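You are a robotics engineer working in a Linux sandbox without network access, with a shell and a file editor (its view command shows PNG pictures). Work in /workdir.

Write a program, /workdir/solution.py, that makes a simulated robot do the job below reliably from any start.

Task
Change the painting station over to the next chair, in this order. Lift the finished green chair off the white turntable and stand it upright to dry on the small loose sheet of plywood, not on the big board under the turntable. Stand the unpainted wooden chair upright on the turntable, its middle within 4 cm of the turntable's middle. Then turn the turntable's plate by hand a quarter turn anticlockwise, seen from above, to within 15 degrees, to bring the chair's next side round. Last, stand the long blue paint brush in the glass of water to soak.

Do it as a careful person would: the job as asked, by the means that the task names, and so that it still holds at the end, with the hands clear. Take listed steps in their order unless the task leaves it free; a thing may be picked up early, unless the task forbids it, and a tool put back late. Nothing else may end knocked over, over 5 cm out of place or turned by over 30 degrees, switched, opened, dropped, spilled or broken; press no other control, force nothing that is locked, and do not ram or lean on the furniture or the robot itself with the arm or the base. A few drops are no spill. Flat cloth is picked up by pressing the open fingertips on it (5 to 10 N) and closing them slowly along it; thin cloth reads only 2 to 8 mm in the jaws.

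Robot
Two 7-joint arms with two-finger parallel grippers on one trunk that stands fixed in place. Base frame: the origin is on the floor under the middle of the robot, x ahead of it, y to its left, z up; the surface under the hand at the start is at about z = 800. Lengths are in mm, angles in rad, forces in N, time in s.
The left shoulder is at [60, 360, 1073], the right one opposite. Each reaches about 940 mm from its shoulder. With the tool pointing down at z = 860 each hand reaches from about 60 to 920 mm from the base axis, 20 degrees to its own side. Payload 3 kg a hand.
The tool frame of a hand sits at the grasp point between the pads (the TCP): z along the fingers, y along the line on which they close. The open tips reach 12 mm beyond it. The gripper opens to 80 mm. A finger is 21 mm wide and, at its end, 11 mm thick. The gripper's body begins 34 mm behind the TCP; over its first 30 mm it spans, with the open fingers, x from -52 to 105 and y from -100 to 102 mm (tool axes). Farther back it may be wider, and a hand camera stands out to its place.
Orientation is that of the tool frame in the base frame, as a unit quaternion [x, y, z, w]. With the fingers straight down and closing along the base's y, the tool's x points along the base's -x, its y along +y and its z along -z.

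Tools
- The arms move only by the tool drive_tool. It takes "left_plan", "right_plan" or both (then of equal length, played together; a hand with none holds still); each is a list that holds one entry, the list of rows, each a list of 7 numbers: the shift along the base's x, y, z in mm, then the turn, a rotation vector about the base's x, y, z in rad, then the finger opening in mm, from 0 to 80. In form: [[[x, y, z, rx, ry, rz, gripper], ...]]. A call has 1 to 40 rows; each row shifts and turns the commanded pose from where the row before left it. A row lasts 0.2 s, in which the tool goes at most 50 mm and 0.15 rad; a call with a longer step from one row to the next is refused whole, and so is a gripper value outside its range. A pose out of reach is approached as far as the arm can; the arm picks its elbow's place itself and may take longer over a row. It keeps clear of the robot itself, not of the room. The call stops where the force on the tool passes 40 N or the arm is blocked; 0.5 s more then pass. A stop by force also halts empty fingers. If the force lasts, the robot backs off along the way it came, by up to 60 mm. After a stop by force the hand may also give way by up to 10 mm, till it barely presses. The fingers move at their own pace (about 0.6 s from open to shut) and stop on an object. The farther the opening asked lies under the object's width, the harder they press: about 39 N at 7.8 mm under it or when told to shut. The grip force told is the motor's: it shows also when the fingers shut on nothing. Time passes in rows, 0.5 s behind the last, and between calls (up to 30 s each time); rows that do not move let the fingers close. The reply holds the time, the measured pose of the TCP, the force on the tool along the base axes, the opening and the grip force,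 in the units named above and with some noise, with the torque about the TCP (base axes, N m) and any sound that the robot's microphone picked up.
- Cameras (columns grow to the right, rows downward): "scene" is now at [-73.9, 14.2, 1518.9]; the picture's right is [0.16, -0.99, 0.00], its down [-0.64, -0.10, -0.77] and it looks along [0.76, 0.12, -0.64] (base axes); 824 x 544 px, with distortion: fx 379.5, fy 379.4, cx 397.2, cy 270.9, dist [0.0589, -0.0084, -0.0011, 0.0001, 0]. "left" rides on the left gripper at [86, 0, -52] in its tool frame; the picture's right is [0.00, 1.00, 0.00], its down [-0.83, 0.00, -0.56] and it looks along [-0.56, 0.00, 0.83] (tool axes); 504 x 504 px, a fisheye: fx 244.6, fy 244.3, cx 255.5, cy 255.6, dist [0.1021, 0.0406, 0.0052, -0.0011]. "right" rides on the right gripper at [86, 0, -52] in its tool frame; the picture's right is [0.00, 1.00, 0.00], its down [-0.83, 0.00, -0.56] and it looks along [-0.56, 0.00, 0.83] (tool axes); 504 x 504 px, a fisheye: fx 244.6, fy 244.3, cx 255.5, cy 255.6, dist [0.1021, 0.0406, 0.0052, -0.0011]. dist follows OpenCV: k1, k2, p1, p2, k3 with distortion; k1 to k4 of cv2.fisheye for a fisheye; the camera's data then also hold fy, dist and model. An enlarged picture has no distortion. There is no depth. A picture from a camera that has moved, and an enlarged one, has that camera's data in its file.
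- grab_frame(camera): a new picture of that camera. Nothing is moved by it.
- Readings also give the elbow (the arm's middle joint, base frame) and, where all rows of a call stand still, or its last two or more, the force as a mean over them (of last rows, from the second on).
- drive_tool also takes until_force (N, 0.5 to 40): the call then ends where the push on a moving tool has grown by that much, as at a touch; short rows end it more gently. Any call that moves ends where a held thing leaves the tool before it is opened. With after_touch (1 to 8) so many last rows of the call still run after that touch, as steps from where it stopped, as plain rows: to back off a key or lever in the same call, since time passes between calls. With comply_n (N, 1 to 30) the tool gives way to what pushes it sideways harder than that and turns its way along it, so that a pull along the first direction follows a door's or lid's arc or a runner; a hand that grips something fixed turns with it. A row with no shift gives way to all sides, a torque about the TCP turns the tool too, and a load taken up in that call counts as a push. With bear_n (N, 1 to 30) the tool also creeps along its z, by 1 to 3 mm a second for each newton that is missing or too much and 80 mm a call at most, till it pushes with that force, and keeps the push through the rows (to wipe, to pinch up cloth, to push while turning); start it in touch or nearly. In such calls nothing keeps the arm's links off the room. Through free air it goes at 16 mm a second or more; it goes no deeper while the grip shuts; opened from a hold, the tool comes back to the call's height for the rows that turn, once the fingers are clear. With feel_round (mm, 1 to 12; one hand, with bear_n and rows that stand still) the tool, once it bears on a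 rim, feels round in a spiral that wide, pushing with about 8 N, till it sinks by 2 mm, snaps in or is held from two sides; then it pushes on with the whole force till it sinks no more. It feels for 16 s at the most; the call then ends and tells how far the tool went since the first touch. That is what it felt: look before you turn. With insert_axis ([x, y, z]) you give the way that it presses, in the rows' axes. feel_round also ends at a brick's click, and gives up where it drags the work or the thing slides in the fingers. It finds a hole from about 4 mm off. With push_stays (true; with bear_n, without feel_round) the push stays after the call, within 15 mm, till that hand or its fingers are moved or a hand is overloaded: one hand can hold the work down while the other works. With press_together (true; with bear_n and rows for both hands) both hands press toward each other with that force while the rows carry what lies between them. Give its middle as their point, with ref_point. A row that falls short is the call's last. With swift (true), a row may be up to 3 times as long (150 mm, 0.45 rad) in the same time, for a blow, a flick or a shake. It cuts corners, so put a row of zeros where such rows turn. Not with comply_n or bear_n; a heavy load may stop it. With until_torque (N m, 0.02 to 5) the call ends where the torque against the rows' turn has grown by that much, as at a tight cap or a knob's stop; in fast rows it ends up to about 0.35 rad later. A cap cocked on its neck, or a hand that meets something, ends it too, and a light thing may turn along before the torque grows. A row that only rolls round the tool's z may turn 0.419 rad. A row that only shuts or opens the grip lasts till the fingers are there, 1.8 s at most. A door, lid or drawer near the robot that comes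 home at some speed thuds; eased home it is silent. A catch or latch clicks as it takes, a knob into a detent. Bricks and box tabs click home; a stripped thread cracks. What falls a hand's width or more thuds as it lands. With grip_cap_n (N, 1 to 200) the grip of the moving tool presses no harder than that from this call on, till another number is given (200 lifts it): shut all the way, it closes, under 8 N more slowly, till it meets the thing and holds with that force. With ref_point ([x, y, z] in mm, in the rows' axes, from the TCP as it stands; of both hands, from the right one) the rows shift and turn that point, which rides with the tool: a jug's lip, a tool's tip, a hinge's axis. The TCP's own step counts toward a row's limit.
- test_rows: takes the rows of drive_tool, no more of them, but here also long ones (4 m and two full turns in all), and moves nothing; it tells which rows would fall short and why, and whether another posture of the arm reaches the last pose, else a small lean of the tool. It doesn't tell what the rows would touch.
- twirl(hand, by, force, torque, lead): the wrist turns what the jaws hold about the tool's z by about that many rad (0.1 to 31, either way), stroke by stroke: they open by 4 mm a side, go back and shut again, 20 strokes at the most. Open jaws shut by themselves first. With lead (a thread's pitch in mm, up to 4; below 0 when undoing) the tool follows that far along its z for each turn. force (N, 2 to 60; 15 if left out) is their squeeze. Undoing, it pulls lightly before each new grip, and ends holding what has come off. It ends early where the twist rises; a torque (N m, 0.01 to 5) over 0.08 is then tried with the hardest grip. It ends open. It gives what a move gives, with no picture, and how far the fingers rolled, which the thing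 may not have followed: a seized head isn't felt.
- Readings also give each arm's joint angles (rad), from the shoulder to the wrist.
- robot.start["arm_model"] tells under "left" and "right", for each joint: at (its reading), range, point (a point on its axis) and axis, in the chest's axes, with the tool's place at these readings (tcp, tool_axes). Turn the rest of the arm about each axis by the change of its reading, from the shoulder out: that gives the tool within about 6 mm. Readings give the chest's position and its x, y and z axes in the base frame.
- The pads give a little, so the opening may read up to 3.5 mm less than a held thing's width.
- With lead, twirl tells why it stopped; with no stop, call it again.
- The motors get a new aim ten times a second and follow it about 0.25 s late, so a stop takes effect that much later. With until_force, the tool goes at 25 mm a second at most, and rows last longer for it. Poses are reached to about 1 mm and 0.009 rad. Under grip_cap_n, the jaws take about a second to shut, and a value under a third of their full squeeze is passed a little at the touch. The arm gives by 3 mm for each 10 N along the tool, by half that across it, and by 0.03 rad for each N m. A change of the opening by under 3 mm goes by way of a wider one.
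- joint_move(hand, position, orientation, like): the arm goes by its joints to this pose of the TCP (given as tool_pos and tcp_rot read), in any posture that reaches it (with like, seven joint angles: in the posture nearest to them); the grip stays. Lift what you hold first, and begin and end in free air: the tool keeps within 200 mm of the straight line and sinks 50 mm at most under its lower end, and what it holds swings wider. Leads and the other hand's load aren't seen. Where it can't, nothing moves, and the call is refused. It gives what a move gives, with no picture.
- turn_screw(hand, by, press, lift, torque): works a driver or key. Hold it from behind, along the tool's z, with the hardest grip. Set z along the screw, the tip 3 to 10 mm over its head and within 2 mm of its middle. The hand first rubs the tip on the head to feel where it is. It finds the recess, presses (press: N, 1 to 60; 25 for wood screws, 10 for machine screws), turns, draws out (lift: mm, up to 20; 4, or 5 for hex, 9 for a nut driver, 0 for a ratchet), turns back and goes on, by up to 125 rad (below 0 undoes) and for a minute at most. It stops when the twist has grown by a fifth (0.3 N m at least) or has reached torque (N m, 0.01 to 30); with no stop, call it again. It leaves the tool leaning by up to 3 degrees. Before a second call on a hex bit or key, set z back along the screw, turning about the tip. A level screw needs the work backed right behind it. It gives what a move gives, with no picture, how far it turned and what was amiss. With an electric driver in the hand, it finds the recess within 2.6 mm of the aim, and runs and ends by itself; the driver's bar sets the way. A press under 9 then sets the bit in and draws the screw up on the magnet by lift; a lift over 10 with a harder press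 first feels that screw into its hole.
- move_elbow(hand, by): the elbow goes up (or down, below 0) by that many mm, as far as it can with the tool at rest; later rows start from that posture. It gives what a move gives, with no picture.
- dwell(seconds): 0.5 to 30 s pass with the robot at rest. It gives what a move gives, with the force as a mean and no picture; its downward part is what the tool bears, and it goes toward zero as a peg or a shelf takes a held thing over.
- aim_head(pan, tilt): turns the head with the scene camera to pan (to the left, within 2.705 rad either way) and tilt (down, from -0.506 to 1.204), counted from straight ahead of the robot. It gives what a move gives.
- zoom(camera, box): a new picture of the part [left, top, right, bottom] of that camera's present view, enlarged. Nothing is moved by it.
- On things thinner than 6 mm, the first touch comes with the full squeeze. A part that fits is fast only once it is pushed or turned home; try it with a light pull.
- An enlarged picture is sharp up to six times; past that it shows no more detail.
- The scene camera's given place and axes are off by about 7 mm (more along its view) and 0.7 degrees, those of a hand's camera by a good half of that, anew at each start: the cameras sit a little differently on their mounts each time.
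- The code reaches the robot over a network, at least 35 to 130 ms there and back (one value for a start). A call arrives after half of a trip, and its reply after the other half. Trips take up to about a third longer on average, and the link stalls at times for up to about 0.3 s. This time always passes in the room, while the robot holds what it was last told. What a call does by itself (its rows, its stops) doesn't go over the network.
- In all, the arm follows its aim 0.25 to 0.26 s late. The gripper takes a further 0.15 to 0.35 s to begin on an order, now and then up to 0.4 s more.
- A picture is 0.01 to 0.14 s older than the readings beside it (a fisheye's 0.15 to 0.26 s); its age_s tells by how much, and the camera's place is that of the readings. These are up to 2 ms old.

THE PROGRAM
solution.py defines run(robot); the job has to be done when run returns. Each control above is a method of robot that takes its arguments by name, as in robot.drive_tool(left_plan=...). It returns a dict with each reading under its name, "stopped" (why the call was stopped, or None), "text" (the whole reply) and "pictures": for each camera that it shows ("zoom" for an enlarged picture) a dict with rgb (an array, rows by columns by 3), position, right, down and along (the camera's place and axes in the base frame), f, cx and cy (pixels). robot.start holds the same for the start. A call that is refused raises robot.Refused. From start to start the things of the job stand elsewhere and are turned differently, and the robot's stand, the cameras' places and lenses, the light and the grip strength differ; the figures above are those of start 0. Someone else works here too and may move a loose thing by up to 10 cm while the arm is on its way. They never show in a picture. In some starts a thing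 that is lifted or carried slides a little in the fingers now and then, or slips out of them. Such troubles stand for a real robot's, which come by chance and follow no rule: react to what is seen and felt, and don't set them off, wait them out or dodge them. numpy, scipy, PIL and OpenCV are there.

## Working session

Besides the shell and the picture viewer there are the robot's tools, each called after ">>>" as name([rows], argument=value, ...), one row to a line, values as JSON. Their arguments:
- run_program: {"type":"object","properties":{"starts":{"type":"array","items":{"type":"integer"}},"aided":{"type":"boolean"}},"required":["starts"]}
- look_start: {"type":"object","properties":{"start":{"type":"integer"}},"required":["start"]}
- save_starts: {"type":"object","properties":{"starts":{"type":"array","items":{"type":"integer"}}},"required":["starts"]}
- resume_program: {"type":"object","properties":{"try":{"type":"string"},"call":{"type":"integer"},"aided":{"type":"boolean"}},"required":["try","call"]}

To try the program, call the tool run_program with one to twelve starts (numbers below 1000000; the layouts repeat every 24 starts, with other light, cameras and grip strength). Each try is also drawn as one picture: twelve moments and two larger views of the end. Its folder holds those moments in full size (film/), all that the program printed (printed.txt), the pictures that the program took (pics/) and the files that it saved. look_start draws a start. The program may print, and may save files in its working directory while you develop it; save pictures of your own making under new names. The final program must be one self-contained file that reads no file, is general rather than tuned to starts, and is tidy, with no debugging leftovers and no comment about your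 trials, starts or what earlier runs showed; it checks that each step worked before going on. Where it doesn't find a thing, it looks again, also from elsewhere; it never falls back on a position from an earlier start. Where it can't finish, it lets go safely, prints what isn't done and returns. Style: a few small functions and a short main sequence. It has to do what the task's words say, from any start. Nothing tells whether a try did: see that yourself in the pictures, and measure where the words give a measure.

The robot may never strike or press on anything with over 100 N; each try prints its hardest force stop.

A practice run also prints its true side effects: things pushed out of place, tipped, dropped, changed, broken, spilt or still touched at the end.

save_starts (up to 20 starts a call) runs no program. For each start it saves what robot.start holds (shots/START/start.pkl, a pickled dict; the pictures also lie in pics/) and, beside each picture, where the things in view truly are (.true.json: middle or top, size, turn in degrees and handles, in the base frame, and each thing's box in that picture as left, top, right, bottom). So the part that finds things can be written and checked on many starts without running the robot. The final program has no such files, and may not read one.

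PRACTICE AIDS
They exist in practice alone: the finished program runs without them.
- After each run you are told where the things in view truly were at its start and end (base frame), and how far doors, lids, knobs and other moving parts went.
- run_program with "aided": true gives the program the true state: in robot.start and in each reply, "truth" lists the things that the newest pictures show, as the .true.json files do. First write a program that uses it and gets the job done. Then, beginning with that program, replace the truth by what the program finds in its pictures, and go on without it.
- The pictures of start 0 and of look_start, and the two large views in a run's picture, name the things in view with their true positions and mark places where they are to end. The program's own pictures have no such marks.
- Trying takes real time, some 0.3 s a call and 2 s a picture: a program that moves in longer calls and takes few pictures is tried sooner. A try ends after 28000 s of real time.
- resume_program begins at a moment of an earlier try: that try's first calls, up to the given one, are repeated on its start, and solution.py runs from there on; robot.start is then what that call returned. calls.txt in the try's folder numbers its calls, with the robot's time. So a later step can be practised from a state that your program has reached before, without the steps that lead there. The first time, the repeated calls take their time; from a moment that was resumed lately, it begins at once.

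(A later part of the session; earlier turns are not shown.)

```bash
cd /workdir; cat src/e_find.py src/f_station.py src/g_eyes.py
```

```text
def resting(view, thing, spots, rest):
    """Poses in which the thing could lie that way on the spots, as far as the picture allows."""
    heart, cue = thing.heart or (np.zeros(3), None)
    centres = spots + (max(0.0, -moved(rest, thing.corners)[:, 2].min()) + rest[2, :3] @ heart) * Z
    if cue and len(centres):
        centres = centres[(sample(view.maps[cue], view.project(centres[:, None]))[:, 0] > 0.15) | ~view.shows(centres)]
    turns = spin(Z, np.arange(0, 360, thing.steps[1])) @ rest @ pose(-heart)
    return (pose(centres)[:, None] @ turns).reshape(-1, 4, 4) if len(centres) else turns[:0]


def match(view, thing, start, spread, pivot=np.eye(4)):
    """The pose to which the outline is drawn from start, and its score."""
    at, share = fit(view, thing, start, spread, pivot)
    return at, (share + rate(view, thing, at[None])[0]) / 2


def best_of(sightings):
    return max(sightings, key=lambda sighting: sighting[1], default=(None, 0.0))


def settle(view, thing, start):
    """Refines a likely pose and returns it with its score; a level pose stays level."""
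    turn = 0.0 if thing.steps[1] == 360 else 0.15
    if not thing.outlined:
        return polish(view, thing, start, np.array([3, 3, 0, 0, 0, turn / 5]))
    return match(view, thing, start, (15, 15, 0, 0, 0, turn) if start[2, 2] > 0.9999 else (10, 10, 10, turn, turn, turn))


def spot(view, thing, poses, count=8):
    """Best pose of the thing in the picture, starting from the likeliest of these, and its score."""
    best = best_of([settle(view, thing, start) for start in (likeliest(view, thing, poses, count) if len(poses) else [])])
    if thing.outlined and best[1] > 0.4:
        nudges = np.concatenate([spin(Z, [-12, 0, 12]), pose(7 * np.array([X, Y, -X, -Y]))])
        best = best_of([best] + [settle(view, thing, best[0] @ nudge) for nudge in nudges])
    return best




# ---------------------------------------------------------------- the room, and moving in it

class Room:
    """What is known of the things on the table, and the working (right) arm's way among them."""

    def __init__(self, robot):
        self.robot, self.arm, self.idle = robot, Arm(robot, 'right'), Arm(robot, 'left')
        self.green, self.wooden = make_chair('green chair', 'green'), make_chair('wooden chair', 'wood')
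        self.turntable, self.sheet, self.glass, self.brush = make_turntable(), make_sheet(), make_glass(), make_brush()
        self.things = [self.turntable, self.sheet, self.glass, self.brush, self.green, self.wooden]
        self.wall = make_wall()

    def point(self, ahead, aside, z=TABLE_Z):
        """The point that far along the wall from the shoulder, and that far out from it."""
        return moved(self.wall.pose, np.array([[ahead, aside, z - TABLE_Z]]))[0]

    def obstacles(self, but=None):
        return [thing for thing in [self.wall, *self.things] if thing.pose is not None and thing is not but]

    def clearances(self, q, opening, touched=None, ignored=None, floor=TABLE_Z):
        """Distances of the arm and hand from each obstacle (columns), for rows of joint angles."""
        tools = self.arm.forward(q)[0]
        centres, radii = self.arm.balls(q)
        points = np.concatenate([centres, moved(tools, PALM), moved(tools, fingers(opening))], 1)
        balls, solid = len(radii), len(radii) + len(PALM)
        radii = np.r_[radii, np.zeros(points.shape[1] - balls)]
        heights = points[..., 2] - radii
        gaps = [heights[:, :balls] - max(floor, TABLE_Z + 50), heights[:, :solid] - floor - 10,
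                heights - floor + (40 if touched else 0)]
        gaps += [(thing.distance(points) - radii)[:, :solid if thing is touched else None] for thing in self.obstacles(ignored)]
        off_base = points[:, 8:] - self.arm.shoulder
        off_base[..., 2] = np.maximum(off_base[..., 2], 0)
        gaps.append(np.linalg.norm(off_base, axis=2) - radii[8:] - 130)
        other, other_radii = self.idle.balls(self.idle.joints[None])
        other = np.vstack([other[0], self.idle.shoulder - np.outer([0, 150, 300], Z)])
        few = np.r_[:balls, balls:len(radii):6]
        apart = cdist(other, points[:, few].reshape(-1, 3)) - np.r_[other_radii + 25, 160, 110, 110][:, None]
        gaps.append(apart.min(0).reshape(len(q), -1) - radii[few])
        return np.stack([gap.min(1) for gap in gaps], 1)

    def load_clearances(self, q, thing, hold):
        """The same for a thing that the tool holds at that pose."""
        points = moved(self.arm.forward(q)[0] @ np.linalg.inv(hold), thing.edges[::3, 0])
        gaps = [points[..., 2] - TABLE_Z - 15] + [other.distance(points) for other in self.obstacles(thing)]
        return np.stack([gap.min(1) for gap in gaps], 1) - 8

    def route(self, goal):
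        """Postures by which the empty hand gets to the goal posture, high above the table."""
        arm, ends = self.arm, np.array([self.arm.joints, goal])
        want = self.clearances(ends, 80, floor=HIGH - 40).min(1) - 2
        shifts = [self.wall.pose[:3, :3] @ s for s in ([-30, 30, 60], [-70, 90, 130], [-150, 200, 200])]
        tools = arm.forward(ends)[0]
        outs, ins = [[[]] + [[q] for q in arm.solve(pose(shifts) @ tool, np.tile(end, (3, 1)), 12)[0]]
                     for end, tool in zip(ends, tools)]
        middle = arm.forward(ends.mean(0, keepdims=True))[0]
        middle[0, :3, 3] = self.point(430, 420, 1250)
        hubs = [[], list(arm.solve(middle, ends.mean(0, keepdims=True), 20, 0.3)[0])]
        for hub, (out, into) in itertools.product(hubs, sorted(itertools.product(range(4), repeat=2), key=sum)):
            stops = [ends[0]] + outs[out] + hub + ins[into] + [goal]
            way = np.vstack([np.linspace(a, b, int(np.abs(b - a).max() / 0.07) + 2) for a, b in zip(stops, stops[1:])])
            off = np.linalg.norm(arm.forward(way)[0][:, None, :3, 3] - tools[:, :3, 3], axis=2)
            if (self.clearances(way, 80, floor=HIGH - 40).min(1) > np.minimum(30, (want + 0.1 * off).min(1))).all():
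                return stops[1:]
        return None

    def rise(self):
        """Lifts the hand above everything on the table."""
        high = hoisted(self.arm.tool, HAND, HIGH + 5)
        if high[2, 3] > self.arm.tool[2, 3] + 8:
            self.arm.go(high, step=30)

    def travel(self, goal):
        self.rise()
        stops = self.route(goal)
        if stops is None:
            raise Failed('there is no free way for the arm')
        for q in stops:
            self.arm.swing(q)

    def park_idle_arm(self):
        idle = self.idle
        idle.go(pose(max(0, 1200 - idle.tool[2, 3]) * Z) @ idle.tool, step=40)
        idle.swing(idle.postures((pose(idle.shoulder + (130, 250, 150)) @ spin(Y, 180))[None])[0][0])


def tightness(gaps, from_here=False):
    """Cost of passing obstacles at these distances (rows along a way); inf if it comes too near one."""
    if (gaps < (np.minimum(6, gaps[0] - 1) if from_here else 6)).any():
        return np.inf
    return float(((np.clip(36 - gaps.min(0), 0, 30) / 30) ** 2).sum())


# ---------------------------------------------------------------- looking for things

class Eyes:
    """Keeps the room's things up to date with the working hand's camera."""

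    SURVEY = ((700, 220), (330, 300), (330, 680), (520, 150), (200, 200), (560, 560), (180, 520), (400, 880))

    def __init__(self, room):
        self.room, self.arm, self.mount, self.places, self.casts = room, room.arm, np.eye(4), [], []
        picture = room.robot.start['pictures']['right']
        self.lens = np.linalg.inv(self.arm.tool) @ frame(picture['position'], picture['down'], picture['along'])

    def look(self):
        """A picture, once the arm is at rest."""
        self.arm.call('dwell', seconds=0.5)
        hand = make_hand(float(self.arm.read('width')))
        hand.pose = self.arm.tool
        picture = self.room.robot.grab_frame(camera='right')['pictures']['right']
        self.casts.append(colour_cast(picture['rgb']))
        usual = np.median(self.casts[:7])
        return View(picture, np.clip(self.casts[-1], usual - 0.02, usual + 0.02), self.mount).past(hand)

    def get_bearings(self):
        """Corrects the camera's mount and finds the wall, turning the hand for another look if need be."""
        arm, fitted = self.arm, 0.0
        for turn in (-25, 50, -75, 100):
            view = self.look()
            mount, share = calibrate(view.picture, arm.tool)
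            if share > fitted:
                self.mount, fitted = mount, share
            self.room.wall.pose, score = find_wall(View(view.picture, self.casts[-1], self.mount), arm.shoulder, arm.tool[:3, 3])
            if fitted > 0.55 and score > 0.33:
                arm.wall = self.room.wall.pose
                return
            arm.go(pose(20 * Z) @ arm.tool @ spin(Z, turn))
        raise Failed('the wall beside the table was not made out')

    def look_at(self, point, fresh=False):
        """Moves the camera to see the point; fresh asks for a side that it has not been on lately."""
        room, arm = self.room, self.arm
        room.rise()
        if arm.opening < 80:
            arm.grip(80)
        turns, leans, rolls = grid(np.arange(0, 360, 30), (12, 28, 44), np.arange(0, 360, 90)).T
        aims = pose(point) @ spin(Z, turns) @ spin(Y, 180 - leans) @ spin(Z, rolls)
        under = HIGH + 10 - moved(aims @ spin(X, -14) @ np.linalg.inv(self.lens), HAND)[..., 2].min(1)
        distances = np.maximum(330, under / np.cos(np.radians(leans)))
        cameras = aims @ pose(-distances[:, None] * Z) @ spin(X, -14)
        q, costs = arm.postures(cameras @ np.linalg.inv(self.lens))
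        costs += 0.25 * np.linalg.norm(q - arm.joints, axis=1) + np.abs(leans - 28) / 50 + distances / 400
        for place in self.places[-6:] if fresh else []:
            costs += 3 * np.exp(-(np.linalg.norm(cameras[:, :3, 3] - place, axis=1) / 170) ** 2)
        for i in np.argsort(costs)[:min(40, np.isfinite(costs).sum())]:
            if room.clearances(q[i][None], 80).min() > 40:
                with suppress(Failed):
                    room.travel(q[i])
                    break
        view = self.look()
        self.places.append(view.camera[:3, 3])
        return view

    def unblocked(self, view, thing):
        """The view without the chairs, which may be in front of any other thing."""
        chairs = (self.room.green, self.room.wooden)
        return view if thing in chairs else view.past(*[chair for chair in chairs if chair.pose is not None])

    def spots(self, thing, radius):
        """Points of the table, the sheet and the plate within a radius of the thing's last place."""
        room = self.room
        across = np.arange(-min(radius, 1020), min(radius, 1020), thing.steps[0])
        spots = grid(across, across, [TABLE_Z]) + (thing.pose[:3, 3] if radius < 1020 else self.arm.shoulder) * (1, 1, 0)
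        spots = spots[(room.wall.distance(spots) > 0) & (np.linalg.norm((spots - self.arm.shoulder)[:, :2], axis=1) < 1020)]
        for support, top in ((room.sheet, SHEET_Z), (room.turntable, PLATE_Z)):
            if support.pose is not None and thing.grasps:
                spots[support.distance(spots * (1, 1, 0) + (top - 5) * Z) < 0, 2] = top
        return spots

    def search(self, view, thing, radius, fallen=False):
        """Best pose of the thing in plain view, and its score; fallen lets it lie in any way."""
        view, spots, best = self.unblocked(view, thing), self.spots(thing, radius), (None, 0.0)
        spots = spots[view.shows(spots + 40 * Z)]
        for count, rest in enumerate(thing.rests if fallen else thing.rests[:1]):
            at, score = spot(view, thing, resting(view, thing, spots, rest))
            if at is not None:
                far = max(0.0, np.linalg.norm(at[:3, 3] - view.camera[:3, 3]) - 500)
                best = best_of([best, (at, score - 0.4 * (1 - view.share(thing, at)) - far / 1500 - 0.05 * (count > 0))])
            if best[1] > thing.sure + 0.08:
                break
        if thing is self.room.brush and fallen and best[1] < thing.sure:
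            at, score = spot(view, thing, self.room.glass.pose @ SOAKING)
            best = best_of([best, (at, score + 0.28)])  # the bristles don't show under water
        return best

    def survey(self):
        """Looks over the table till every thing has been seen for sure."""
        scores = {thing: thing.sure for thing in self.room.things}
        for count, place in enumerate(2 * self.SURVEY):
            view = self.look_at(self.room.point(*place), fresh=count >= len(self.SURVEY))
            for thing in self.room.things:
                at, score = self.search(view, thing, np.inf)
                if score > scores[thing]:
                    thing.pose, scores[thing] = at, score
            missing = [thing.name for thing in self.room.things if thing.pose is None]
            if count >= 2 and not missing:
                return
        raise Failed('not found: ' + ', '.join(missing))

    def track(self, view, thing):
        """Finds the thing in the picture at its last place, or else near it; tells whether it did."""
        view = self.unblocked(view, thing)
        at, score = settle(view, thing, thing.pose)
        score += 0.1 if thing.shift(at, thing.pose) < 15 else 0.0
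        if score < thing.sure + 0.15:
            at, score = best_of([(at, score), spot(view, thing, resting(view, thing, self.spots(thing, 130), np.eye(4)))])
        if score > thing.sure:
            thing.pose = at
        return score > thing.sure

    def notice(self, view, *but):
        """Keeps track of the other loose things that are in plain view."""
        for thing in self.room.things[1:]:
            if thing not in but and view.share(thing, thing.pose) > 0.85:
                self.track(view, thing)

    def locate(self, thing):
        """Finds the thing anew: round its last place from several sides, then all over the table."""
        near = np.minimum(moved(thing.pose, thing.corners).mean(0), (np.inf, np.inf, PLATE_Z + 50))
        for count, point in enumerate([near] * 3 + [self.room.point(*place) for place in self.SURVEY]):
            view = self.look_at(point, fresh=count > 0)
            at, score = self.search(view, thing, (150, 280)[count] if count < 2 else np.inf, fallen=True)
            if score > thing.sure:
                thing.pose = at
            self.notice(view, thing)
            if score > thing.sure:
                return
        raise Failed(f'the {thing.name} was not found')

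    def hold_of(self, view, chair, hold):
        """The tool's pose on the held chair as the picture shows it: it may have slid or swung in the jaws."""
        along, swing = grid((0, 9), np.arange(-60, 61, 10)).T
        starts = self.arm.tool @ pose(np.outer(along, Z)) @ spin(Y, swing) @ np.linalg.inv(hold)
        poses, scores = zip(*[match(view, chair, start, (6, 1.5, 6, 0.02, 0.15, 0.02), hold) for start in starts])
        scores = scores - chair.shift(np.array(poses), self.arm.tool @ np.linalg.inv(hold)) / 800
        return np.linalg.inv(poses[scores.argmax()]) @ self.arm.tool if scores.max() > 0.45 else hold
```

```bash
cd /workdir; cat src/h_hand.py src/m_main.py; cat dev/z_debug.py dev/util.py dev/dbg.sh dev/mk.sh dev/lg.sh
```

```text
# ---------------------------------------------------------------- carrying

# Ways to set a thing down: its poses on a base, the poses from which the base is looked at before, and their costs.
Goals = namedtuple('Goals', 'base poses lookouts costs')
BACK = pose(-70 * Z)


def plan_carry(room, q, thing, grasp, goals):
    """The way from posture q with the thing in hand: (tool poses from the lift to the goal, which goal, cost)."""
    arm, start = room.arm, room.arm.forward(q[None])[0][0]
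    corners = moved(np.linalg.inv(grasp.tool), thing.corners)
    ends = goals.base.pose @ goals.poses @ grasp.tool
    hands = moved(ends, PALM)
    which = np.flatnonzero(np.isfinite(goals.costs) & (goals.base.distance(hands).min(1) > 6) & (hands[..., 2].min(1) > TABLE_Z + 15))
    if len(which):
        postures, strain = arm.postures(ends[which])
        which = which[np.isfinite(strain) & (room.clearances(postures, grasp.opening, thing, ignored=thing).min(1) > -30)]
    ends = ends[which]
    for extra in (0, 70, 150) if len(which) else ():
        lookouts = pose(extra * Z) @ goals.base.pose @ goals.lookouts[which] @ grasp.tool
        level = max(moved(lookouts, corners)[..., 2].min(), min(moved(start, corners)[:, 2].min(), PLATE_Z) + 30 + extra)
        lift = hoisted(start, corners, level)
        overs = pose((lookouts - ends)[:, 2:3, 3] * Z) @ ends
        there, effort = arm.follow(q, [start, np.broadcast_to(lift, ends.shape), lookouts, overs])
        down, effort_down = arm.follow(there[:, -1], [overs, ends, ends @ BACK, hoisted(ends @ BACK, HAND, HIGH + 5)])

        def surcharge(i):
            cost = tightness(room.load_clearances(there[i], thing, grasp.tool), True)
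            if np.isfinite(cost):
                cost += tightness(room.clearances(np.vstack([there[i], down[i]]), grasp.opening, thing, ignored=thing), True)
            return cost

        i, cost = cheapest(goals.costs[which] + extra / 150 + effort + effort_down / 2, surcharge)
        if i is not None:
            return [lift, lookouts[i], overs[i], ends[i]], which[i], cost
    return None, None, np.inf


def plan_pick(room, thing, goals):
    """Index of a grasp with which the thing can be brought to a goal, and the posture from which to come down."""
    arm = room.arm
    tools = thing.pose @ np.array([grasp.tool for grasp in thing.grasps])
    q, costs = arm.postures(tools)
    tracks, effort = arm.follow(q, [tools, tools @ BACK, hoisted(tools @ BACK, HAND, HIGH + 5)])
    costs += effort + [grasp.cost for grasp in thing.grasps] + 1.5 * np.maximum(0, -tools[:, 2, 0])

    def surcharge(i):
        near = tightness(room.clearances(tracks[i], thing.grasps[i].opening, thing))
        return near + 0.5 * plan_carry(room, q[i], thing, thing.grasps[i], goals)[2] if np.isfinite(near) else near

    i = cheapest(costs, surcharge, 4)[0]
    return None if i is None else (i, tracks[i, -1])


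def free_places(room, thing):
    """Goals on the bare table, to put a thing down and take it anew."""
    ahead, aside, turns = grid((330, 430), (200, 320, 440), np.arange(0, 360, 45)).T
    along = np.linalg.solve(room.wall.pose, room.turntable.pose[:, 3])[0] - 865
    poses = pose(np.c_[ahead + along, aside, 0 * aside - thing.corners[:, 2].min()]) @ spin(Z, turns)
    points = moved(room.wall.pose @ poses, thing.edges[::3, 0])
    free = np.min([other.distance(points).min(1) for other in room.obstacles(thing)], axis=0)
    handy = np.cos(np.radians(turns - (180 if thing is room.brush else 270)))
    costs = np.where(free > 40, 1 - handy + np.maximum(0, 1 - free / 120), np.inf)
    return Goals(room.wall, poses, pose(70 * Z) @ poses, costs)


def touch_down(arm, target, force, beyond=14):
    """Lowers the tool to about the target, gently at the end; tells whether it met something there."""
    if arm.go(pose(12 * Z) @ target, step=4, until_force=force + 1):
        raise Failed(f"the hand was stopped on its way down: {arm.state['stopped']}")
    return bool(arm.go(pose(-beyond * Z) @ target, step=1.2, until_force=force))


def approach(room, eyes, thing, grasp, hover):
    """Brings the hand to just before the grasp, making sure twice that the thing is still there."""
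    planned = thing.pose
    room.travel(hover)
    view = eyes.look()
    eyes.notice(view, thing)
    if view.share(thing, planned) < 0.8 or eyes.track(view, thing) and thing.shift(thing.pose, planned) < 25:
        room.arm.opening = grasp.opening
        room.arm.reach(thing.pose @ grasp.tool @ BACK)
        if eyes.track(eyes.look(), thing) and thing.shift(thing.pose, planned) < 25:
            return
    raise Failed(f'the {thing.name} is not where it was')


def pick(room, eyes, thing, choice):
    """Takes the thing with the chosen grasp; returns the grasp as it came out."""
    arm, (i, hover) = room.arm, choice
    grasp = thing.grasps[i]
    thing.grasps[i] = grasp._replace(cost=grasp.cost + 0.4)
    approach(room, eyes, thing, grasp, hover)
    target = thing.pose @ grasp.tool
    try:
        if thing is not room.brush:
            arm.reach(target, step=4, until_force=3)
        elif touch_down(arm, target, 2.5, 3.5):
            arm.go(pose(0.8 * Z) @ arm.tool)
        width = arm.grip(0)
        if abs(width - grasp.width) > 4.5:
            raise Failed(f'the jaws closed to {width:.0f} mm, not on the {thing.name}')
    except Failed:
        release(room, grasp)
        raise
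    return grasp._replace(tool=np.linalg.solve(thing.pose, arm.tool))


def holding(arm, grasp):
    return arm.opening == 0 and arm.read('width') > max(2.5, grasp.width - 10)


def carry(room, eyes, thing, grasp, goals):
    """Takes the held thing to where a goal is seen below; returns the grasp as seen, and the tool's pose there."""
    arm = room.arm
    for aside in 100 * np.array([0 * X, 0 * X, X, Y, -X, -Y]):
        stops, goal, _ = plan_carry(room, arm.joints, thing, grasp, goals._replace(lookouts=pose(aside) @ goals.lookouts))
        if stops is None:
            continue
        arm.reach(stops[0], step=10)
        arm.reach(stops[1], step=25)
        view = eyes.look()
        if not holding(arm, grasp):
            raise Failed(f'the {thing.name} has slipped out')
        grasp = grasp._replace(tool=eyes.hold_of(view, thing, grasp.tool))
        thing.pose = arm.tool @ np.linalg.inv(grasp.tool)
        eyes.notice(view, thing, goals.base)
        if goals.base is room.wall or eyes.track(view, goals.base):
            end = goals.base.pose @ goals.poses[goal] @ grasp.tool
            if np.linalg.norm(moved(end, HAND) - moved(stops[3], HAND), axis=1).max() < 30:
                return grasp, end
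    raise Failed(f'there is no way to set the {thing.name} down')


def put(room, eyes, thing, grasp, goals):
    """Sets the held thing down at one of the goals and lets go of it."""
    arm = room.arm
    try:
        grasp, end = carry(room, eyes, thing, grasp, goals)
        arm.reach(pose((arm.tool - end)[2, 3] * Z) @ end)
        if not touch_down(arm, end, 2.0) or not holding(arm, grasp):
            raise Failed(f'the {thing.name} met nothing to stand on')
    finally:
        thing.pose = arm.tool @ np.linalg.inv(grasp.tool)
    release(room, grasp)


def release(room, grasp):
    room.arm.grip(grasp.opening)
    room.arm.go(room.arm.tool @ BACK, step=10)
    room.rise()


def put_aside(room, eyes, thing, grasp):
    """Gets rid of a held thing gently: on a free place, or else straight below."""
    try:
        put(room, eyes, thing, grasp, free_places(room, thing))
    except Failed:
        if holding(room.arm, grasp):
            room.arm.go(pose(-300 * Z) @ room.arm.tool, step=3, until_force=2.5)
            release(room, grasp)


def bring(room, eyes, thing, goals, arrived):
    """Moves the thing to one of the goals, trying again till it is seen to have arrived."""
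    for _ in range(10):
        grasp = None
        try:
            choice, way = plan_pick(room, thing, goals), goals
            if choice is None:
                way = free_places(room, thing)
                choice = plan_pick(room, thing, way)
            if choice is None:
                raise Failed(f'there is no way to take the {thing.name}')
            grasp = pick(room, eyes, thing, choice)
            put(room, eyes, thing, grasp, way)
        except Failed as trouble:
            print(f'Trying again: {trouble}')
            if grasp and holding(room.arm, grasp):
                put_aside(room, eyes, thing, grasp)
        eyes.locate(thing)
        if arrived():
            return
    raise Failed(f'the {thing.name} could not be put in its place')


def drag_plate(room, degrees):
    """Turns the plate by about that much with the shut fingertips near its rim."""
    arm, centre = room.arm, room.turntable.pose[:3, 3] * (1, 1, 0) + PLATE_Z * Z
    outward = np.degrees(np.arctan2(*(centre - arm.shoulder)[1::-1]))
    middles, tilts, yaws, shares = grid(outward + np.arange(110, 251, 10), (35, 50, 65), (-30, -15, 0, 15, 30), (0, 0.4)).T
    arcs = []
    for turn in np.linspace(-degrees / 2, degrees / 2, int(abs(degrees) / 3) + 2):
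        tips = (pose(centre) @ spin(Z, middles + turn) @ pose((PLATE_RADIUS - 18, 0, 15.5)))[:, :3, 3]
        arcs.append(pose(tips) @ spin(Z, outward + yaws + shares * turn) @ spin(Y, 180 - tilts) @ spin(Z, 180))
    first, last = [hoisted(pose(30 * Z) @ end @ pose(-20 * Z), HAND, HIGH + 5) for end in (arcs[0], arcs[-1])]
    q, strain = arm.postures(first)
    tracks, effort = arm.follow(q, [first, pose(30 * Z) @ arcs[0], *arcs[::4], arcs[-1], pose(30 * Z) @ arcs[-1], last])
    i = cheapest(strain + effort + np.abs(tilts - 50) / 60, lambda i: tightness(room.clearances(tracks[i], 0, room.turntable)))[0]
    if i is None:
        raise Failed("the plate's rim is out of reach")
    room.travel(q[i])
    arm.grip(0)
    arm.reach(pose(30 * Z) @ arcs[0][i])
    if touch_down(arm, arcs[0][i], 2.5, 6):
        height = pose((arm.tool - arcs[0][i])[2, 3] * Z)
        arm.drive(np.array([height @ tools[i] for tools in arcs[:1] * 3 + arcs + arcs[-1:]]), bear_n=4, insert_axis=[0, 0, -1])
    arm.go(pose(30 * Z) @ arm.tool, step=6)
    arm.go(hoisted(arm.tool @ pose(-20 * Z), HAND, HIGH + 5))


# ---------------------------------------------------------------- the job

def standing(chair, level):
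    return chair.pose[2, 2] > 0.98 and abs(chair.pose[2, 3] - level) < 12


def move_green_chair(room, eyes):
    along, turns = grid((0, -30, 30), np.arange(0, 360, 15)).T
    poses = pose(np.outer(along, X) + (SHEET_Z - TABLE_Z) * Z) @ spin(Z, turns) @ pose(-6 * Y)

    def arrived():
        feet = moved(np.linalg.inv(room.sheet.pose) @ room.green.pose, grid((-34, 34), (-29, 42), [0]))
        return standing(room.green, SHEET_Z) and (np.abs(feet[:, :2]) < (104, 74)).all()

    bring(room, eyes, room.green, Goals(room.sheet, poses, pose(60 * Z) @ poses, np.abs(along) / 40), arrived)


def off_centre(room):
    return np.linalg.norm((room.wooden.pose - room.turntable.pose)[:2, 3])


def move_wooden_chair(room, eyes):
    nearer, turns = grid((0, 10, 20), np.arange(0, 360, 15)).T
    towards = unit((room.arm.shoulder - room.turntable.pose[:3, 3]) * (1, 1, 0))
    poses = pose(np.outer(nearer, towards) + (PLATE_Z - TABLE_Z) * Z) @ spin(Z, turns)
    bring(room, eyes, room.wooden, Goals(room.turntable, poses, pose(30 * Z) @ poses, nearer / 15),
          lambda: standing(room.wooden, PLATE_Z) and off_centre(room) < 30)


def turn_plate(room, eyes):
    """Turns the plate a quarter turn; the chair on it shows how far it has gone."""
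    wanted = heading(room.wooden.pose) + 90
    for _ in range(5):
        missing = (wanted - heading(room.wooden.pose) + 180) % 360 - 180
        if abs(missing) < 6:
            return
        try:
            drag_plate(room, np.clip(missing, -95, 95))
        except Failed as trouble:
            print(f'Trying again: {trouble}')
        eyes.locate(room.wooden)
        if not standing(room.wooden, PLATE_Z) or off_centre(room) > 36:
            raise Failed('the wooden chair has left the middle of the plate')
    raise Failed('the plate did not turn as far as it should')


def soak_brush(room, eyes):
    turns, slopes, sides = grid(np.arange(0, 360, 20), (72, 62), (-110, 110)).T
    tips = np.outer(42 / np.tan(np.radians(slopes)), X) + 8 * Z
    poses = spin(Z, turns) @ pose(tips) @ spin(Y, slopes) @ pose(-112.5 * X)
    lookouts = pose(115 * Z) @ poses @ pose(np.outer(sides, Y) + 70 * Z)

    def arrived():
        tip = moved(np.linalg.inv(room.glass.pose) @ room.brush.pose, 112.5 * X[None])[0]
        return room.brush.pose[2, 0] < -0.6 and np.hypot(*tip[:2]) < GLASS_RADIUS + 10

    bring(room, eyes, room.brush, Goals(room.glass, poses, lookouts, (72 - slopes) / 30), arrived)


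def run(robot):
    room = Room(robot)
    eyes = Eyes(room)
    steps = [(move_green_chair, 'stand the green chair on the plywood sheet'),
             (move_wooden_chair, 'stand the wooden chair on the turntable'),
             (turn_plate, 'turn the plate a quarter turn'),
             (soak_brush, 'stand the brush in the glass')]
    try:
        eyes.get_bearings()
        room.park_idle_arm()
        eyes.survey()
        while steps:
            steps[0][0](room, eyes)
            print(f'Done: {steps.pop(0)[1]}')
    except Failed as trouble:
        print(f'Gave up: {trouble}. Not done: ' + '; '.join(text for _, text in steps))
        room.rise()


# ---- development logging
import pickle, time
np.set_printoptions(suppress=True, precision=1, linewidth=220)
_LOG = open('log.txt', 'w'); _T0 = time.time(); _TRUTH = {}; _N = [0, 0]; _VIEWS = []
_NAMES = {'green chair': 'finished model chair', 'wooden chair': 'small wooden chair', 'plywood sheet': 'plywood sheet', 'glass': 'rinsing glass', 'brush': 'blue art brush', 'turntable': 'turntable'}
def _log(*a): print(f'[{time.time() - _T0:4.0f}]', *a, file=_LOG, flush=True)
def _desc(thing, at):
    if at is None: return 'none'
    c = moved(at, np.array([[0, 0, {'g': 85, 'w': 85}.get(thing.name[0], 0) if 'chair' in thing.name else 0]]))[0]
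    s = f'{c} yaw {heading(at):.1f} tilt {np.degrees(np.arccos(np.clip(at[2, 2], -1, 1))):.1f}'
    t = _TRUTH.get(_NAMES.get(thing.name))
    if t: s += f"  TRUE {t.get('centre', t.get('top'))} yaw {t.get('yaw')} tilt {t.get('tilt')}"
    return s
def _wrap(cls, name, after):
    old = getattr(cls, name) if cls else globals()[name]
    def new(*a, **k):
        try:
            r = old(*a, **k)
        except Exception as e:
            _log(name, 'RAISED', repr(e)); raise
        after(r, *a, **k); return r
    setattr(cls, name, new) if cls else globals().__setitem__(name, new)
def _call(r, arm, name, **k):
    _N[0] += 1
    if name != 'dwell':
        s = arm.state
        _log(f'  #{_N[0]}', name[:5], arm.side[0], 't', s['t'], arm.read('tool_pos'), 'F', arm.read('ft_force'), 'w', arm.read('width'), {a: b for a, b in k.items() if a in ('until_force', 'bear_n')} or '', (s['stopped'] or '')[:110], [x for x in s if 'reach' in x] or '')
_wrap(Arm, 'call', _call)
_grab = View.__init__
class _Spy:
    def __init__(self, robot): self._r = robot
    def __getattr__(self, n): return getattr(self._r, n)
    def grab_frame(self, **k):
        r = self._r.grab_frame(**k); _N[0] += 1; _TRUTH.clear(); _TRUTH.update({t['name']: t for t in r.get('truth', [])}); return r
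def _look(v, eyes):
    p = {k: x for k, x in v.picture.items() if k != 'rgb'}
    _VIEWS.append(dict(picture=p, png=cv2.imencode('.png', v.picture['rgb'])[1], tool=eyes.arm.tool, width=float(eyes.arm.read('width')), mount=eyes.mount, truth=dict(_TRUTH), q=eyes.arm.joints,
                       poses={t.name: t.pose for t in eyes.room.things + [eyes.room.wall]}))
    pickle.dump(_VIEWS[-1], open(f'view{len(_VIEWS) - 1:02d}.pkl', 'wb')); _log(f'#{_N[0]} VIEW', len(_VIEWS) - 1, 'q', eyes.arm.joints.round(2).tolist())
_wrap(Eyes, 'look', _look)
_print = print
def print(*a, **k):
    _print(*a, **k)
    if 'file' not in k: _print(f'[{time.time() - _T0:4.0f}] SAY', *a, file=_LOG, flush=True)
_wrap(Eyes, 'search', lambda r, e, v, t, rad, **k: (r[1] > t.sure - 0.05 or rad < 1000 or k) and _log('search', t.name, rad, f'{r[1]:.2f}', _desc(t, r[0])))
_wrap(Eyes, 'track', lambda r, e, v, t: _log('track', t.name, r, f'{settle(e.unblocked(v, t), t, t.pose)[1]:.2f}', _desc(t, t.pose)))
_wrap(Eyes, 'hold_of', lambda r, e, v, t, h: _log('hold', t.name, f'shift {t.shift(np.linalg.inv(r), np.linalg.inv(h)):.1f}', _desc(t, e.arm.tool @ np.linalg.inv(r)), 'assumed', _desc(t, e.arm.tool @ np.linalg.inv(h)).split('TRUE')[0]))
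_wrap(None, 'plan_pick', lambda r, room, t, g: _log('PLAN', t.name, 'to', g.base.name, r and (r[0], t.grasps[r[0]].width, t.grasps[r[0]].tool[:3, 3], 'z', (t.pose @ t.grasps[r[0]].tool)[:3, 2].round(2).tolist())))
for _n in ('pick', 'put', 'drag_plate'): _wrap(None, _n, lambda r, *a, _n=_n: _log(_n, 'ok'))
_wrap(Eyes, 'get_bearings', lambda r, e: _log('wall', e.room.wall.pose[:3, 3], heading(e.room.wall.pose).round(1), 'mount', e.mount[:3, 3]))
_run = run
def run(robot):
    try:
        _run(_Spy(robot))
    finally:
        _log('END')
import sys,pickle,json,time,glob,os; sys.path.insert(0,'/workdir/dev')
from lib import *
np.set_printoptions(suppress=True,precision=2,linewidth=200)
def start(i):
    class Rb: pass
    Rb.start=pickle.load(open(f'/workdir/shots/{i}/start.pkl','rb')); T={}
    for c in ['scene','left','right']:
        for t in json.load(open(f'/workdir/shots/{i}/pics/000_{c}.true.json'))['things']: T[t['name']]=t
    if 'turntable' not in T and 'turntable plate' in T: T['turntable']={'top':list(np.array(T['turntable plate']['centre'])+8*Z),'yaw':0}
    return Rb,T
def true_wall(T):
    p=T['turntable plate']; c=np.array(p['centre']); f=unit(c-p['handles'][0]); return frame(c*(1,1,0)+800*Z-187*np.cross(Z,f),np.cross(Z,f),Z)
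def draw(view,things,scale=2,crop=None):
    im=cv2.resize(view.picture['rgb'],None,fx=scale,fy=scale,interpolation=cv2.INTER_CUBIC); al=[]
    for th,at in things:
        p,_=silhouette(view,th,at)
        if len(p)==0: continue
        uv=(view.project(moved(at,p))+.5)*scale-.5; al.append(uv)
        for u in uv: cv2.circle(im,tuple(u.round().astype(int)),1,(255,0,0),-1)
    if crop and al:
        al=np.vstack(al); a=np.maximum(al.min(0)-crop,0).astype(int); b=(al.max(0)+crop).astype(int); im=im[a[1]:b[1],a[0]:b[0]]
    return im
def sheet(ims,cols,h,out='/workdir/dev/m0.png'):
    ims=[cv2.resize(i if i.ndim==3 else np.dstack([(np.clip(i,0,1)*255).astype(np.uint8)]*3),(max(1,int(i.shape[1]*h/i.shape[0])),h),interpolation=cv2.INTER_AREA) for i in ims]
    rows=[np.hstack(ims[i:i+cols]) for i in range(0,len(ims),cols)]; w=max(r.shape[1] for r in rows)
    cv2.imwrite(out,np.vstack([np.pad(r,((0,0),(0,w-r.shape[1]),(0,0))) for r in rows])[...,::-1])

NAMES={'green':'finished model chair','wooden':'small wooden chair','sheet':'plywood sheet','glass':'rinsing glass','brush':'blue art brush','turntable':'turntable'}
def truth_poses(T):
    out={}
    for k,n in NAMES.items():
        if n not in T: continue
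        t=T[n]; c=np.array(t.get('centre',t.get('top')),float); yaw=t.get('yaw',t.get('yaw_deg',t.get('turn',0)))
        z={'green':c[2]-85,'wooden':c[2]-85,'sheet':800,'glass':800,'brush':c[2],'turntable':800}[k]
        out[k]=pose((c[0],c[1],z))@spin(Z,yaw)
    return out
def views(run):
    out,mount,wall=pickle.load(open(run+'/views.pkl','rb')); vs=[]; u=np.median([colour_cast(p['rgb']) for p,_ in out])
    for p,tool in out:
        h=make_hand(80); h.pose=tool; vs.append(View(p,np.clip(colour_cast(p['rgb']),u-.02,u+.02),mount).past(h))
    return vs,mount,wall
def true_room(i):
    Rb,T=start(i); TP=truth_poses(T); room=Room(Rb); room.wall.pose=true_wall(T)@pose(4*Y)
    for k,v in TP.items(): getattr(room,k).pose=v
    room.turntable.pose=pose(room.turntable.pose[:3,3]); room.glass.pose=pose(room.glass.pose[:3,3])
    room.idle.state=dict(Rb.start); room.idle.state['left_joint angles']=[-0.57,-0.9,-0.33,2.46,-0.25,1.56,-0.78]
    room.arm.wall=room.wall.pose
    return room
import functools
@functools.cache
def usual(run): return np.median([colour_cast(cv2.imdecode(pickle.load(open(f,'rb'))['png'],1)) for f in sorted(glob.glob(f'/workdir/runs/{run}/view*.pkl'))[:7]])
def load(run,k):
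    d=pickle.load(open(f'/workdir/runs/{run}/view{k:02d}.pkl','rb')); p=dict(d['picture']); p['rgb']=cv2.imdecode(d['png'],1)
    h=make_hand(d['width']); h.pose=d['tool']; u=usual(run); v=View(p,np.clip(colour_cast(p['rgb']),u-.02,u+.02),d['mount']).past(h); v.d=d; v.TP=truth_poses(d['truth']); return v
THINGS=dict(green=make_chair('green chair','green'),wooden=make_chair('wooden chair','wood'),brush=make_brush(),sheet=make_sheet(),glass=make_glass(),turntable=make_turntable())
cd /workdir; sh dev/mk.sh && cat dev/lib.py dev/z_debug.py > solution.py && python3 -m py_compile solution.py && python3 -m pyflakes solution.py 2>/dev/null
cd /workdir; cat src/[a-y]_*.py > dev/lib.py; python3 -m py_compile dev/lib.py
# usage: lg.sh run [from-line to-line]  : all lines
sed -n "${2:-1},${3:-9999}p" /workdir/runs/$1/log.txt | sed -E 's/ +/ /g; s/\[ /[/g; s/stopped in row/row/; s/\(right hand\)//; s/the force on the tool changed by as much.*/FORCE/; s/np.int64//; s/array//' | cut -c1-${W:-200}
```

```bash
cd /workdir; cat dev/t23.py dev/t24.py dev/bench.py dev/t9.py dev/t17.py dev/show.py; ls runs; ls runs/009_start0 | head -50
```

```text
from util import *
import lib
n=sys.argv[1]; th=THINGS[n]; R=[]
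runs=['008_start4']+['009_start%d'%i for i in (0,1,2,3,5,10)]
def feats(v,at):
    at,sh=fit(v,th,at,(15,15,0,0,0,.15)); p,o=silhouette(v,th,at)
    if len(p)<12: return at,np.zeros(5)
    uv=v.project(moved(at,p)); nn=v.project(moved(at,o))-uv; cue=v.maps[th.probes[0][1]]; k=np.maximum(1.5,2*np.linalg.norm(nn,axis=1,keepdims=True)); nn=unit(nn)*k
    lib.BARW[0]=0; r0=rate(v,th,at[None])[0]; lib.BARW[0]=1; r1=rate(v,th,at[None])[0]-r0
    return at,np.array([sh,sample(cue,(uv-nn)[None]).mean(),sample(cue,(uv+1.5*nn)[None]).mean(),r0,r1])
for run in runs:
    for k in range(1,len(glob.glob(f'../runs/{run}/view*.pkl'))):
        d=pickle.load(open(f'../runs/{run}/view{k:02d}.pkl','rb')); t=d['truth'].get(NAMES[n])
        if not t or t['tilt']>0 or t['centre'][2] not in (885,894,965): continue
        dist=np.linalg.norm(np.array(t['centre'])-d['picture']['position'])
        if dist>520: continue
        v=load(run,k); true=v.TP[n]
        if v.share(th,true)<.85: continue
        at,f=feats(v,true)
        ac=np.arange(-120,120,6.); spots=grid(ac,ac,[0])+true[:3,3]+(2,3,0); poses=resting(v,th,spots,np.eye(4))
        if not len(poses): print('none',run,k); continue
        ranks=[];wrong=[]
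        for w in (0,.5,1,2):
            lib.BARW[0]=w; c=likeliest(v,th,poses,10); e=[th.shift(x,at) for x in c]; ranks.append(next((i for i,x in enumerate(e) if x<17),99))
            if w in (0,1): wrong+=[x for x in c[:6]]
        W=[feats(v,x) for x in wrong]; W=[g for a,g in W if th.shift(a,at)>18]
        R.append((run,k,dist,ranks,f,np.array(W)))
pickle.dump(R,open(f'/tmp/R_{n}.pkl','wb'))
ranks=np.array([r[3] for r in R if r[2]>240]); print(n,len(ranks),'top1',(ranks<1).mean(0),'top3',(ranks<3).mean(0),'top8',(ranks<8).mean(0))
import pickle,numpy as np
np.set_printoptions(suppress=True,precision=2,linewidth=200)
for n in ('wooden','green'):
    R=pickle.load(open(f'/tmp/R_{n}.pkl','rb'))
    print(n,[(r[0][4:],r[1],int(r[2]),r[3]) for r in R if r[3][2]>0])
    T=np.array([r[4] for r in R]); W=np.vstack([r[5] for r in R if len(r[5])])
    print(' true min/p10/med',T.min(0),np.percentile(T,10,axis=0),np.median(T,0)); print(' wrong med/p95/max',np.median(W,0),np.percentile(W,95,axis=0),W.max(0))
    for w in ([.5,0,0,.5,0],[1,0,0,0,0],[.6,.4,-.2,0,0],[.7,.3,-.1,0,0],[.5,.3,-.1,0,.3],[.6,0,0,.3,.3],[.6,.4,0,0,0],[.6,.4,-.4,0,0]):
        t=T@w; m=np.array([(r[5]@w).max() if len(r[5]) else 0 for r in R]); print('  ',w,'true',np.sort(t)[:5],'wrong',np.sort(m)[-5:],'margin',np.sort(t-m)[:4])
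from util import *
def cases():
    for i in (0,2,6,10,14,23):
        room=true_room(i); vs,_,_=views(f'../runs/007_start{i}')
        for k,v in enumerate(vs): yield f'{i}/{k}',room,v,{n:getattr(room,n).pose for n in NAMES}
    room=true_room(4); TP={n:getattr(room,n).pose for n in NAMES}
    for k in range(1,20):
        v=load('008_start4',k); TP=dict(TP,**{n:p for n,p in v.TP.items() if n in('green','wooden','brush')})
        if k in (6,13,18,19): continue
        yield f'4/{k}',room,v,TP
if __name__=='__main__':
  for n in sys.argv[1].split(','):
    rows=[];fp=[]
    for name,room,v,TP in cases():
        for m,p in TP.items(): getattr(room,m).pose=p
        th=getattr(room,n); eyes=Eyes(room); true=th.pose
        vis=v.shows(moved(true,th.edges[:,0])).mean(); d=np.linalg.norm(true[:3,3]-v.camera[:3,3])
        t0=time.time(); at,sc=eyes.search(v,th,np.inf); dt=time.time()-t0
        err=999 if at is None else min(th.shift(at,true),th.shift(at@spin(Z,180),true) if n=='sheet' else 999)
        if vis>.7 and d<620: rows.append(f'{name}:d{d:.0f} s{sc:.2f} e{err:.0f}'+(f' (true {settle(v,th,true)[1]:.2f})' if err>12 else ''))
        elif err>30: fp.append((round(float(sc),2),name))
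    print(n,'|'.join(rows)); print('FP',sorted(fp)[-6:],'t',round(dt,1))
# plans for every layout from the truth
from util import *
import lib
ids=eval(sys.argv[1])
for i in ids:
    room=true_room(i)
    out=[]
    def bring(room,eyes,thing,goals,arrived):
        t0=time.time(); c=plan_pick(room,thing,goals)
        if c is None:
            c=plan_pick(room,thing,free_places(room,thing)); out.append(f'{thing.name[:5]} NONE, aside:{c is not None}'); thing.pose=goals.base.pose@goals.poses[0]; return
        g=thing.grasps[c[0]]; tool=thing.pose@g.tool; q,st=room.arm.postures(tool[None]); stops,gi,cost=plan_carry(room,q[0],thing,g,goals)
        cl=room.clearances(q,g.opening,thing).min(); x=g.tool[0,3]; r=room.route(c[1])
        thing.pose=goals.base.pose@goals.poses[gi]
        out.append(f'{thing.name[:5]} w{g.width:2d} x{x:3.0f} c{g.cost:.1f} tilt{np.degrees(np.arccos(-tool[2,2])):3.0f} cam{tool[2,0]:4.1f} st{st[0]:.1f} cl{cl:3.0f} put{cost:.1f} gc{goals.costs[gi]:.1f} r{len(r) if r else None} {time.time()-t0:.0f}s')
    lib.bring=bring
    move_green_chair(room,None); move_wooden_chair(room,None); soak_brush(room,None)
    print(i,' | '.join(out),flush=True)
from util import *
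room=true_room(4); eyes=Eyes(room)
class A: pass
eyes.arm=A()
for k,n in ((18,'brush'),):
    v=load('008_start4',k); eyes.mount=v.d['mount']; th=THINGS[n]; eyes.arm.tool=v.d['tool']; t=v.d['truth'][NAMES[n]]; print(n,t.get('centre'),t.get('yaw'),t.get('tilt'))
    if n=='brush': true=pose(t['centre'])@spin(Z,t['yaw'])@spin(Y,t['tilt'])
    else: true=v.TP[n]
    hold=np.linalg.inv(true)@eyes.arm.tool; hold=eyes.hold_of(v,th,hold); base=eyes.arm.tool@np.linalg.inv(hold)
    print(' fit',moved(base,85*Z[None]*(n!='brush')),heading(base).round(1),np.degrees(np.arccos(base[2,2])).round(1), 'score',match(v,th,base,(1,1,1,.01,.01,.01))[1] if th.outlined else rate(v,th,base[None]))
    for ac,al,sw in ((0,0,0),(4,0,5),(0,8,0),(0,0,-15),(0,5,25),(-8,10,-40),(10,0,8),(20,0,0)):
        if n=='brush': al=0
        wrong=hold@np.linalg.inv(np.linalg.inv(pose((ac,0,al))@spin(Y,sw)))
        t0=time.time(); got=eyes.hold_of(v,th,wrong)
        print('  ',(ac,al,sw),'before %.0f after %.0f t%.1f'%(th.shift(np.linalg.inv(wrong),np.linalg.inv(hold)),th.shift(np.linalg.inv(got),np.linalg.inv(hold)),time.time()-t0))
w=View(v.picture,eyes.mount); print(rate(w,th,base[None]),[round(float(sample(v.maps[c],v.project(moved(base,p))[None]).mean()),2) for p,c,w_ in th.probes])
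im=draw(w,[(th,base)],2); im2=draw(w,[(th,true)],2)
sheet([im[200:,380:660],im2[200:,380:660],cv2.resize(w.maps['blue'],None,fx=2,fy=2)[200:,380:660],cv2.resize(w.maps['warm'],None,fx=2,fy=2)[200:,380:660]],4,808)
from util import *
# show.py run k,k,k [thing]  : views with the believed pose (next view's record) drawn, mask darkened
run=sys.argv[1]; ims=[]
for k in map(int,sys.argv[2].split(',')):
    v=load(run,k); th=[]
    for n in sys.argv[3].split(',') if len(sys.argv)>3 else []:
        if n in v.TP: th.append((THINGS[n],v.TP[n]))
    im=draw(v,th,1); cv2.putText(im,str(k),(5,20),0,.7,(255,255,0),2); ims.append(im)
sheet(ims,3,504)
003_start0
004_start0
005_start0
006_start0
007_start0
007_start10
007_start14
007_start2
007_start23
007_start6
008_start4
009_start0
009_start1
009_start10
009_start2
009_start3
009_start5
calls.txt
film
film.png
log.txt
pics
printed.txt
solution.py
view00.pkl
view01.pkl
view02.pkl
view03.pkl
view04.pkl
view05.pkl
view06.pkl
view07.pkl
view08.pkl
view09.pkl
view10.pkl
view11.pkl
view12.pkl
view13.pkl
view14.pkl
view15.pkl
view16.pkl
view17.pkl
view18.pkl
view19.pkl
view20.pkl
view21.pkl
view22.pkl
```

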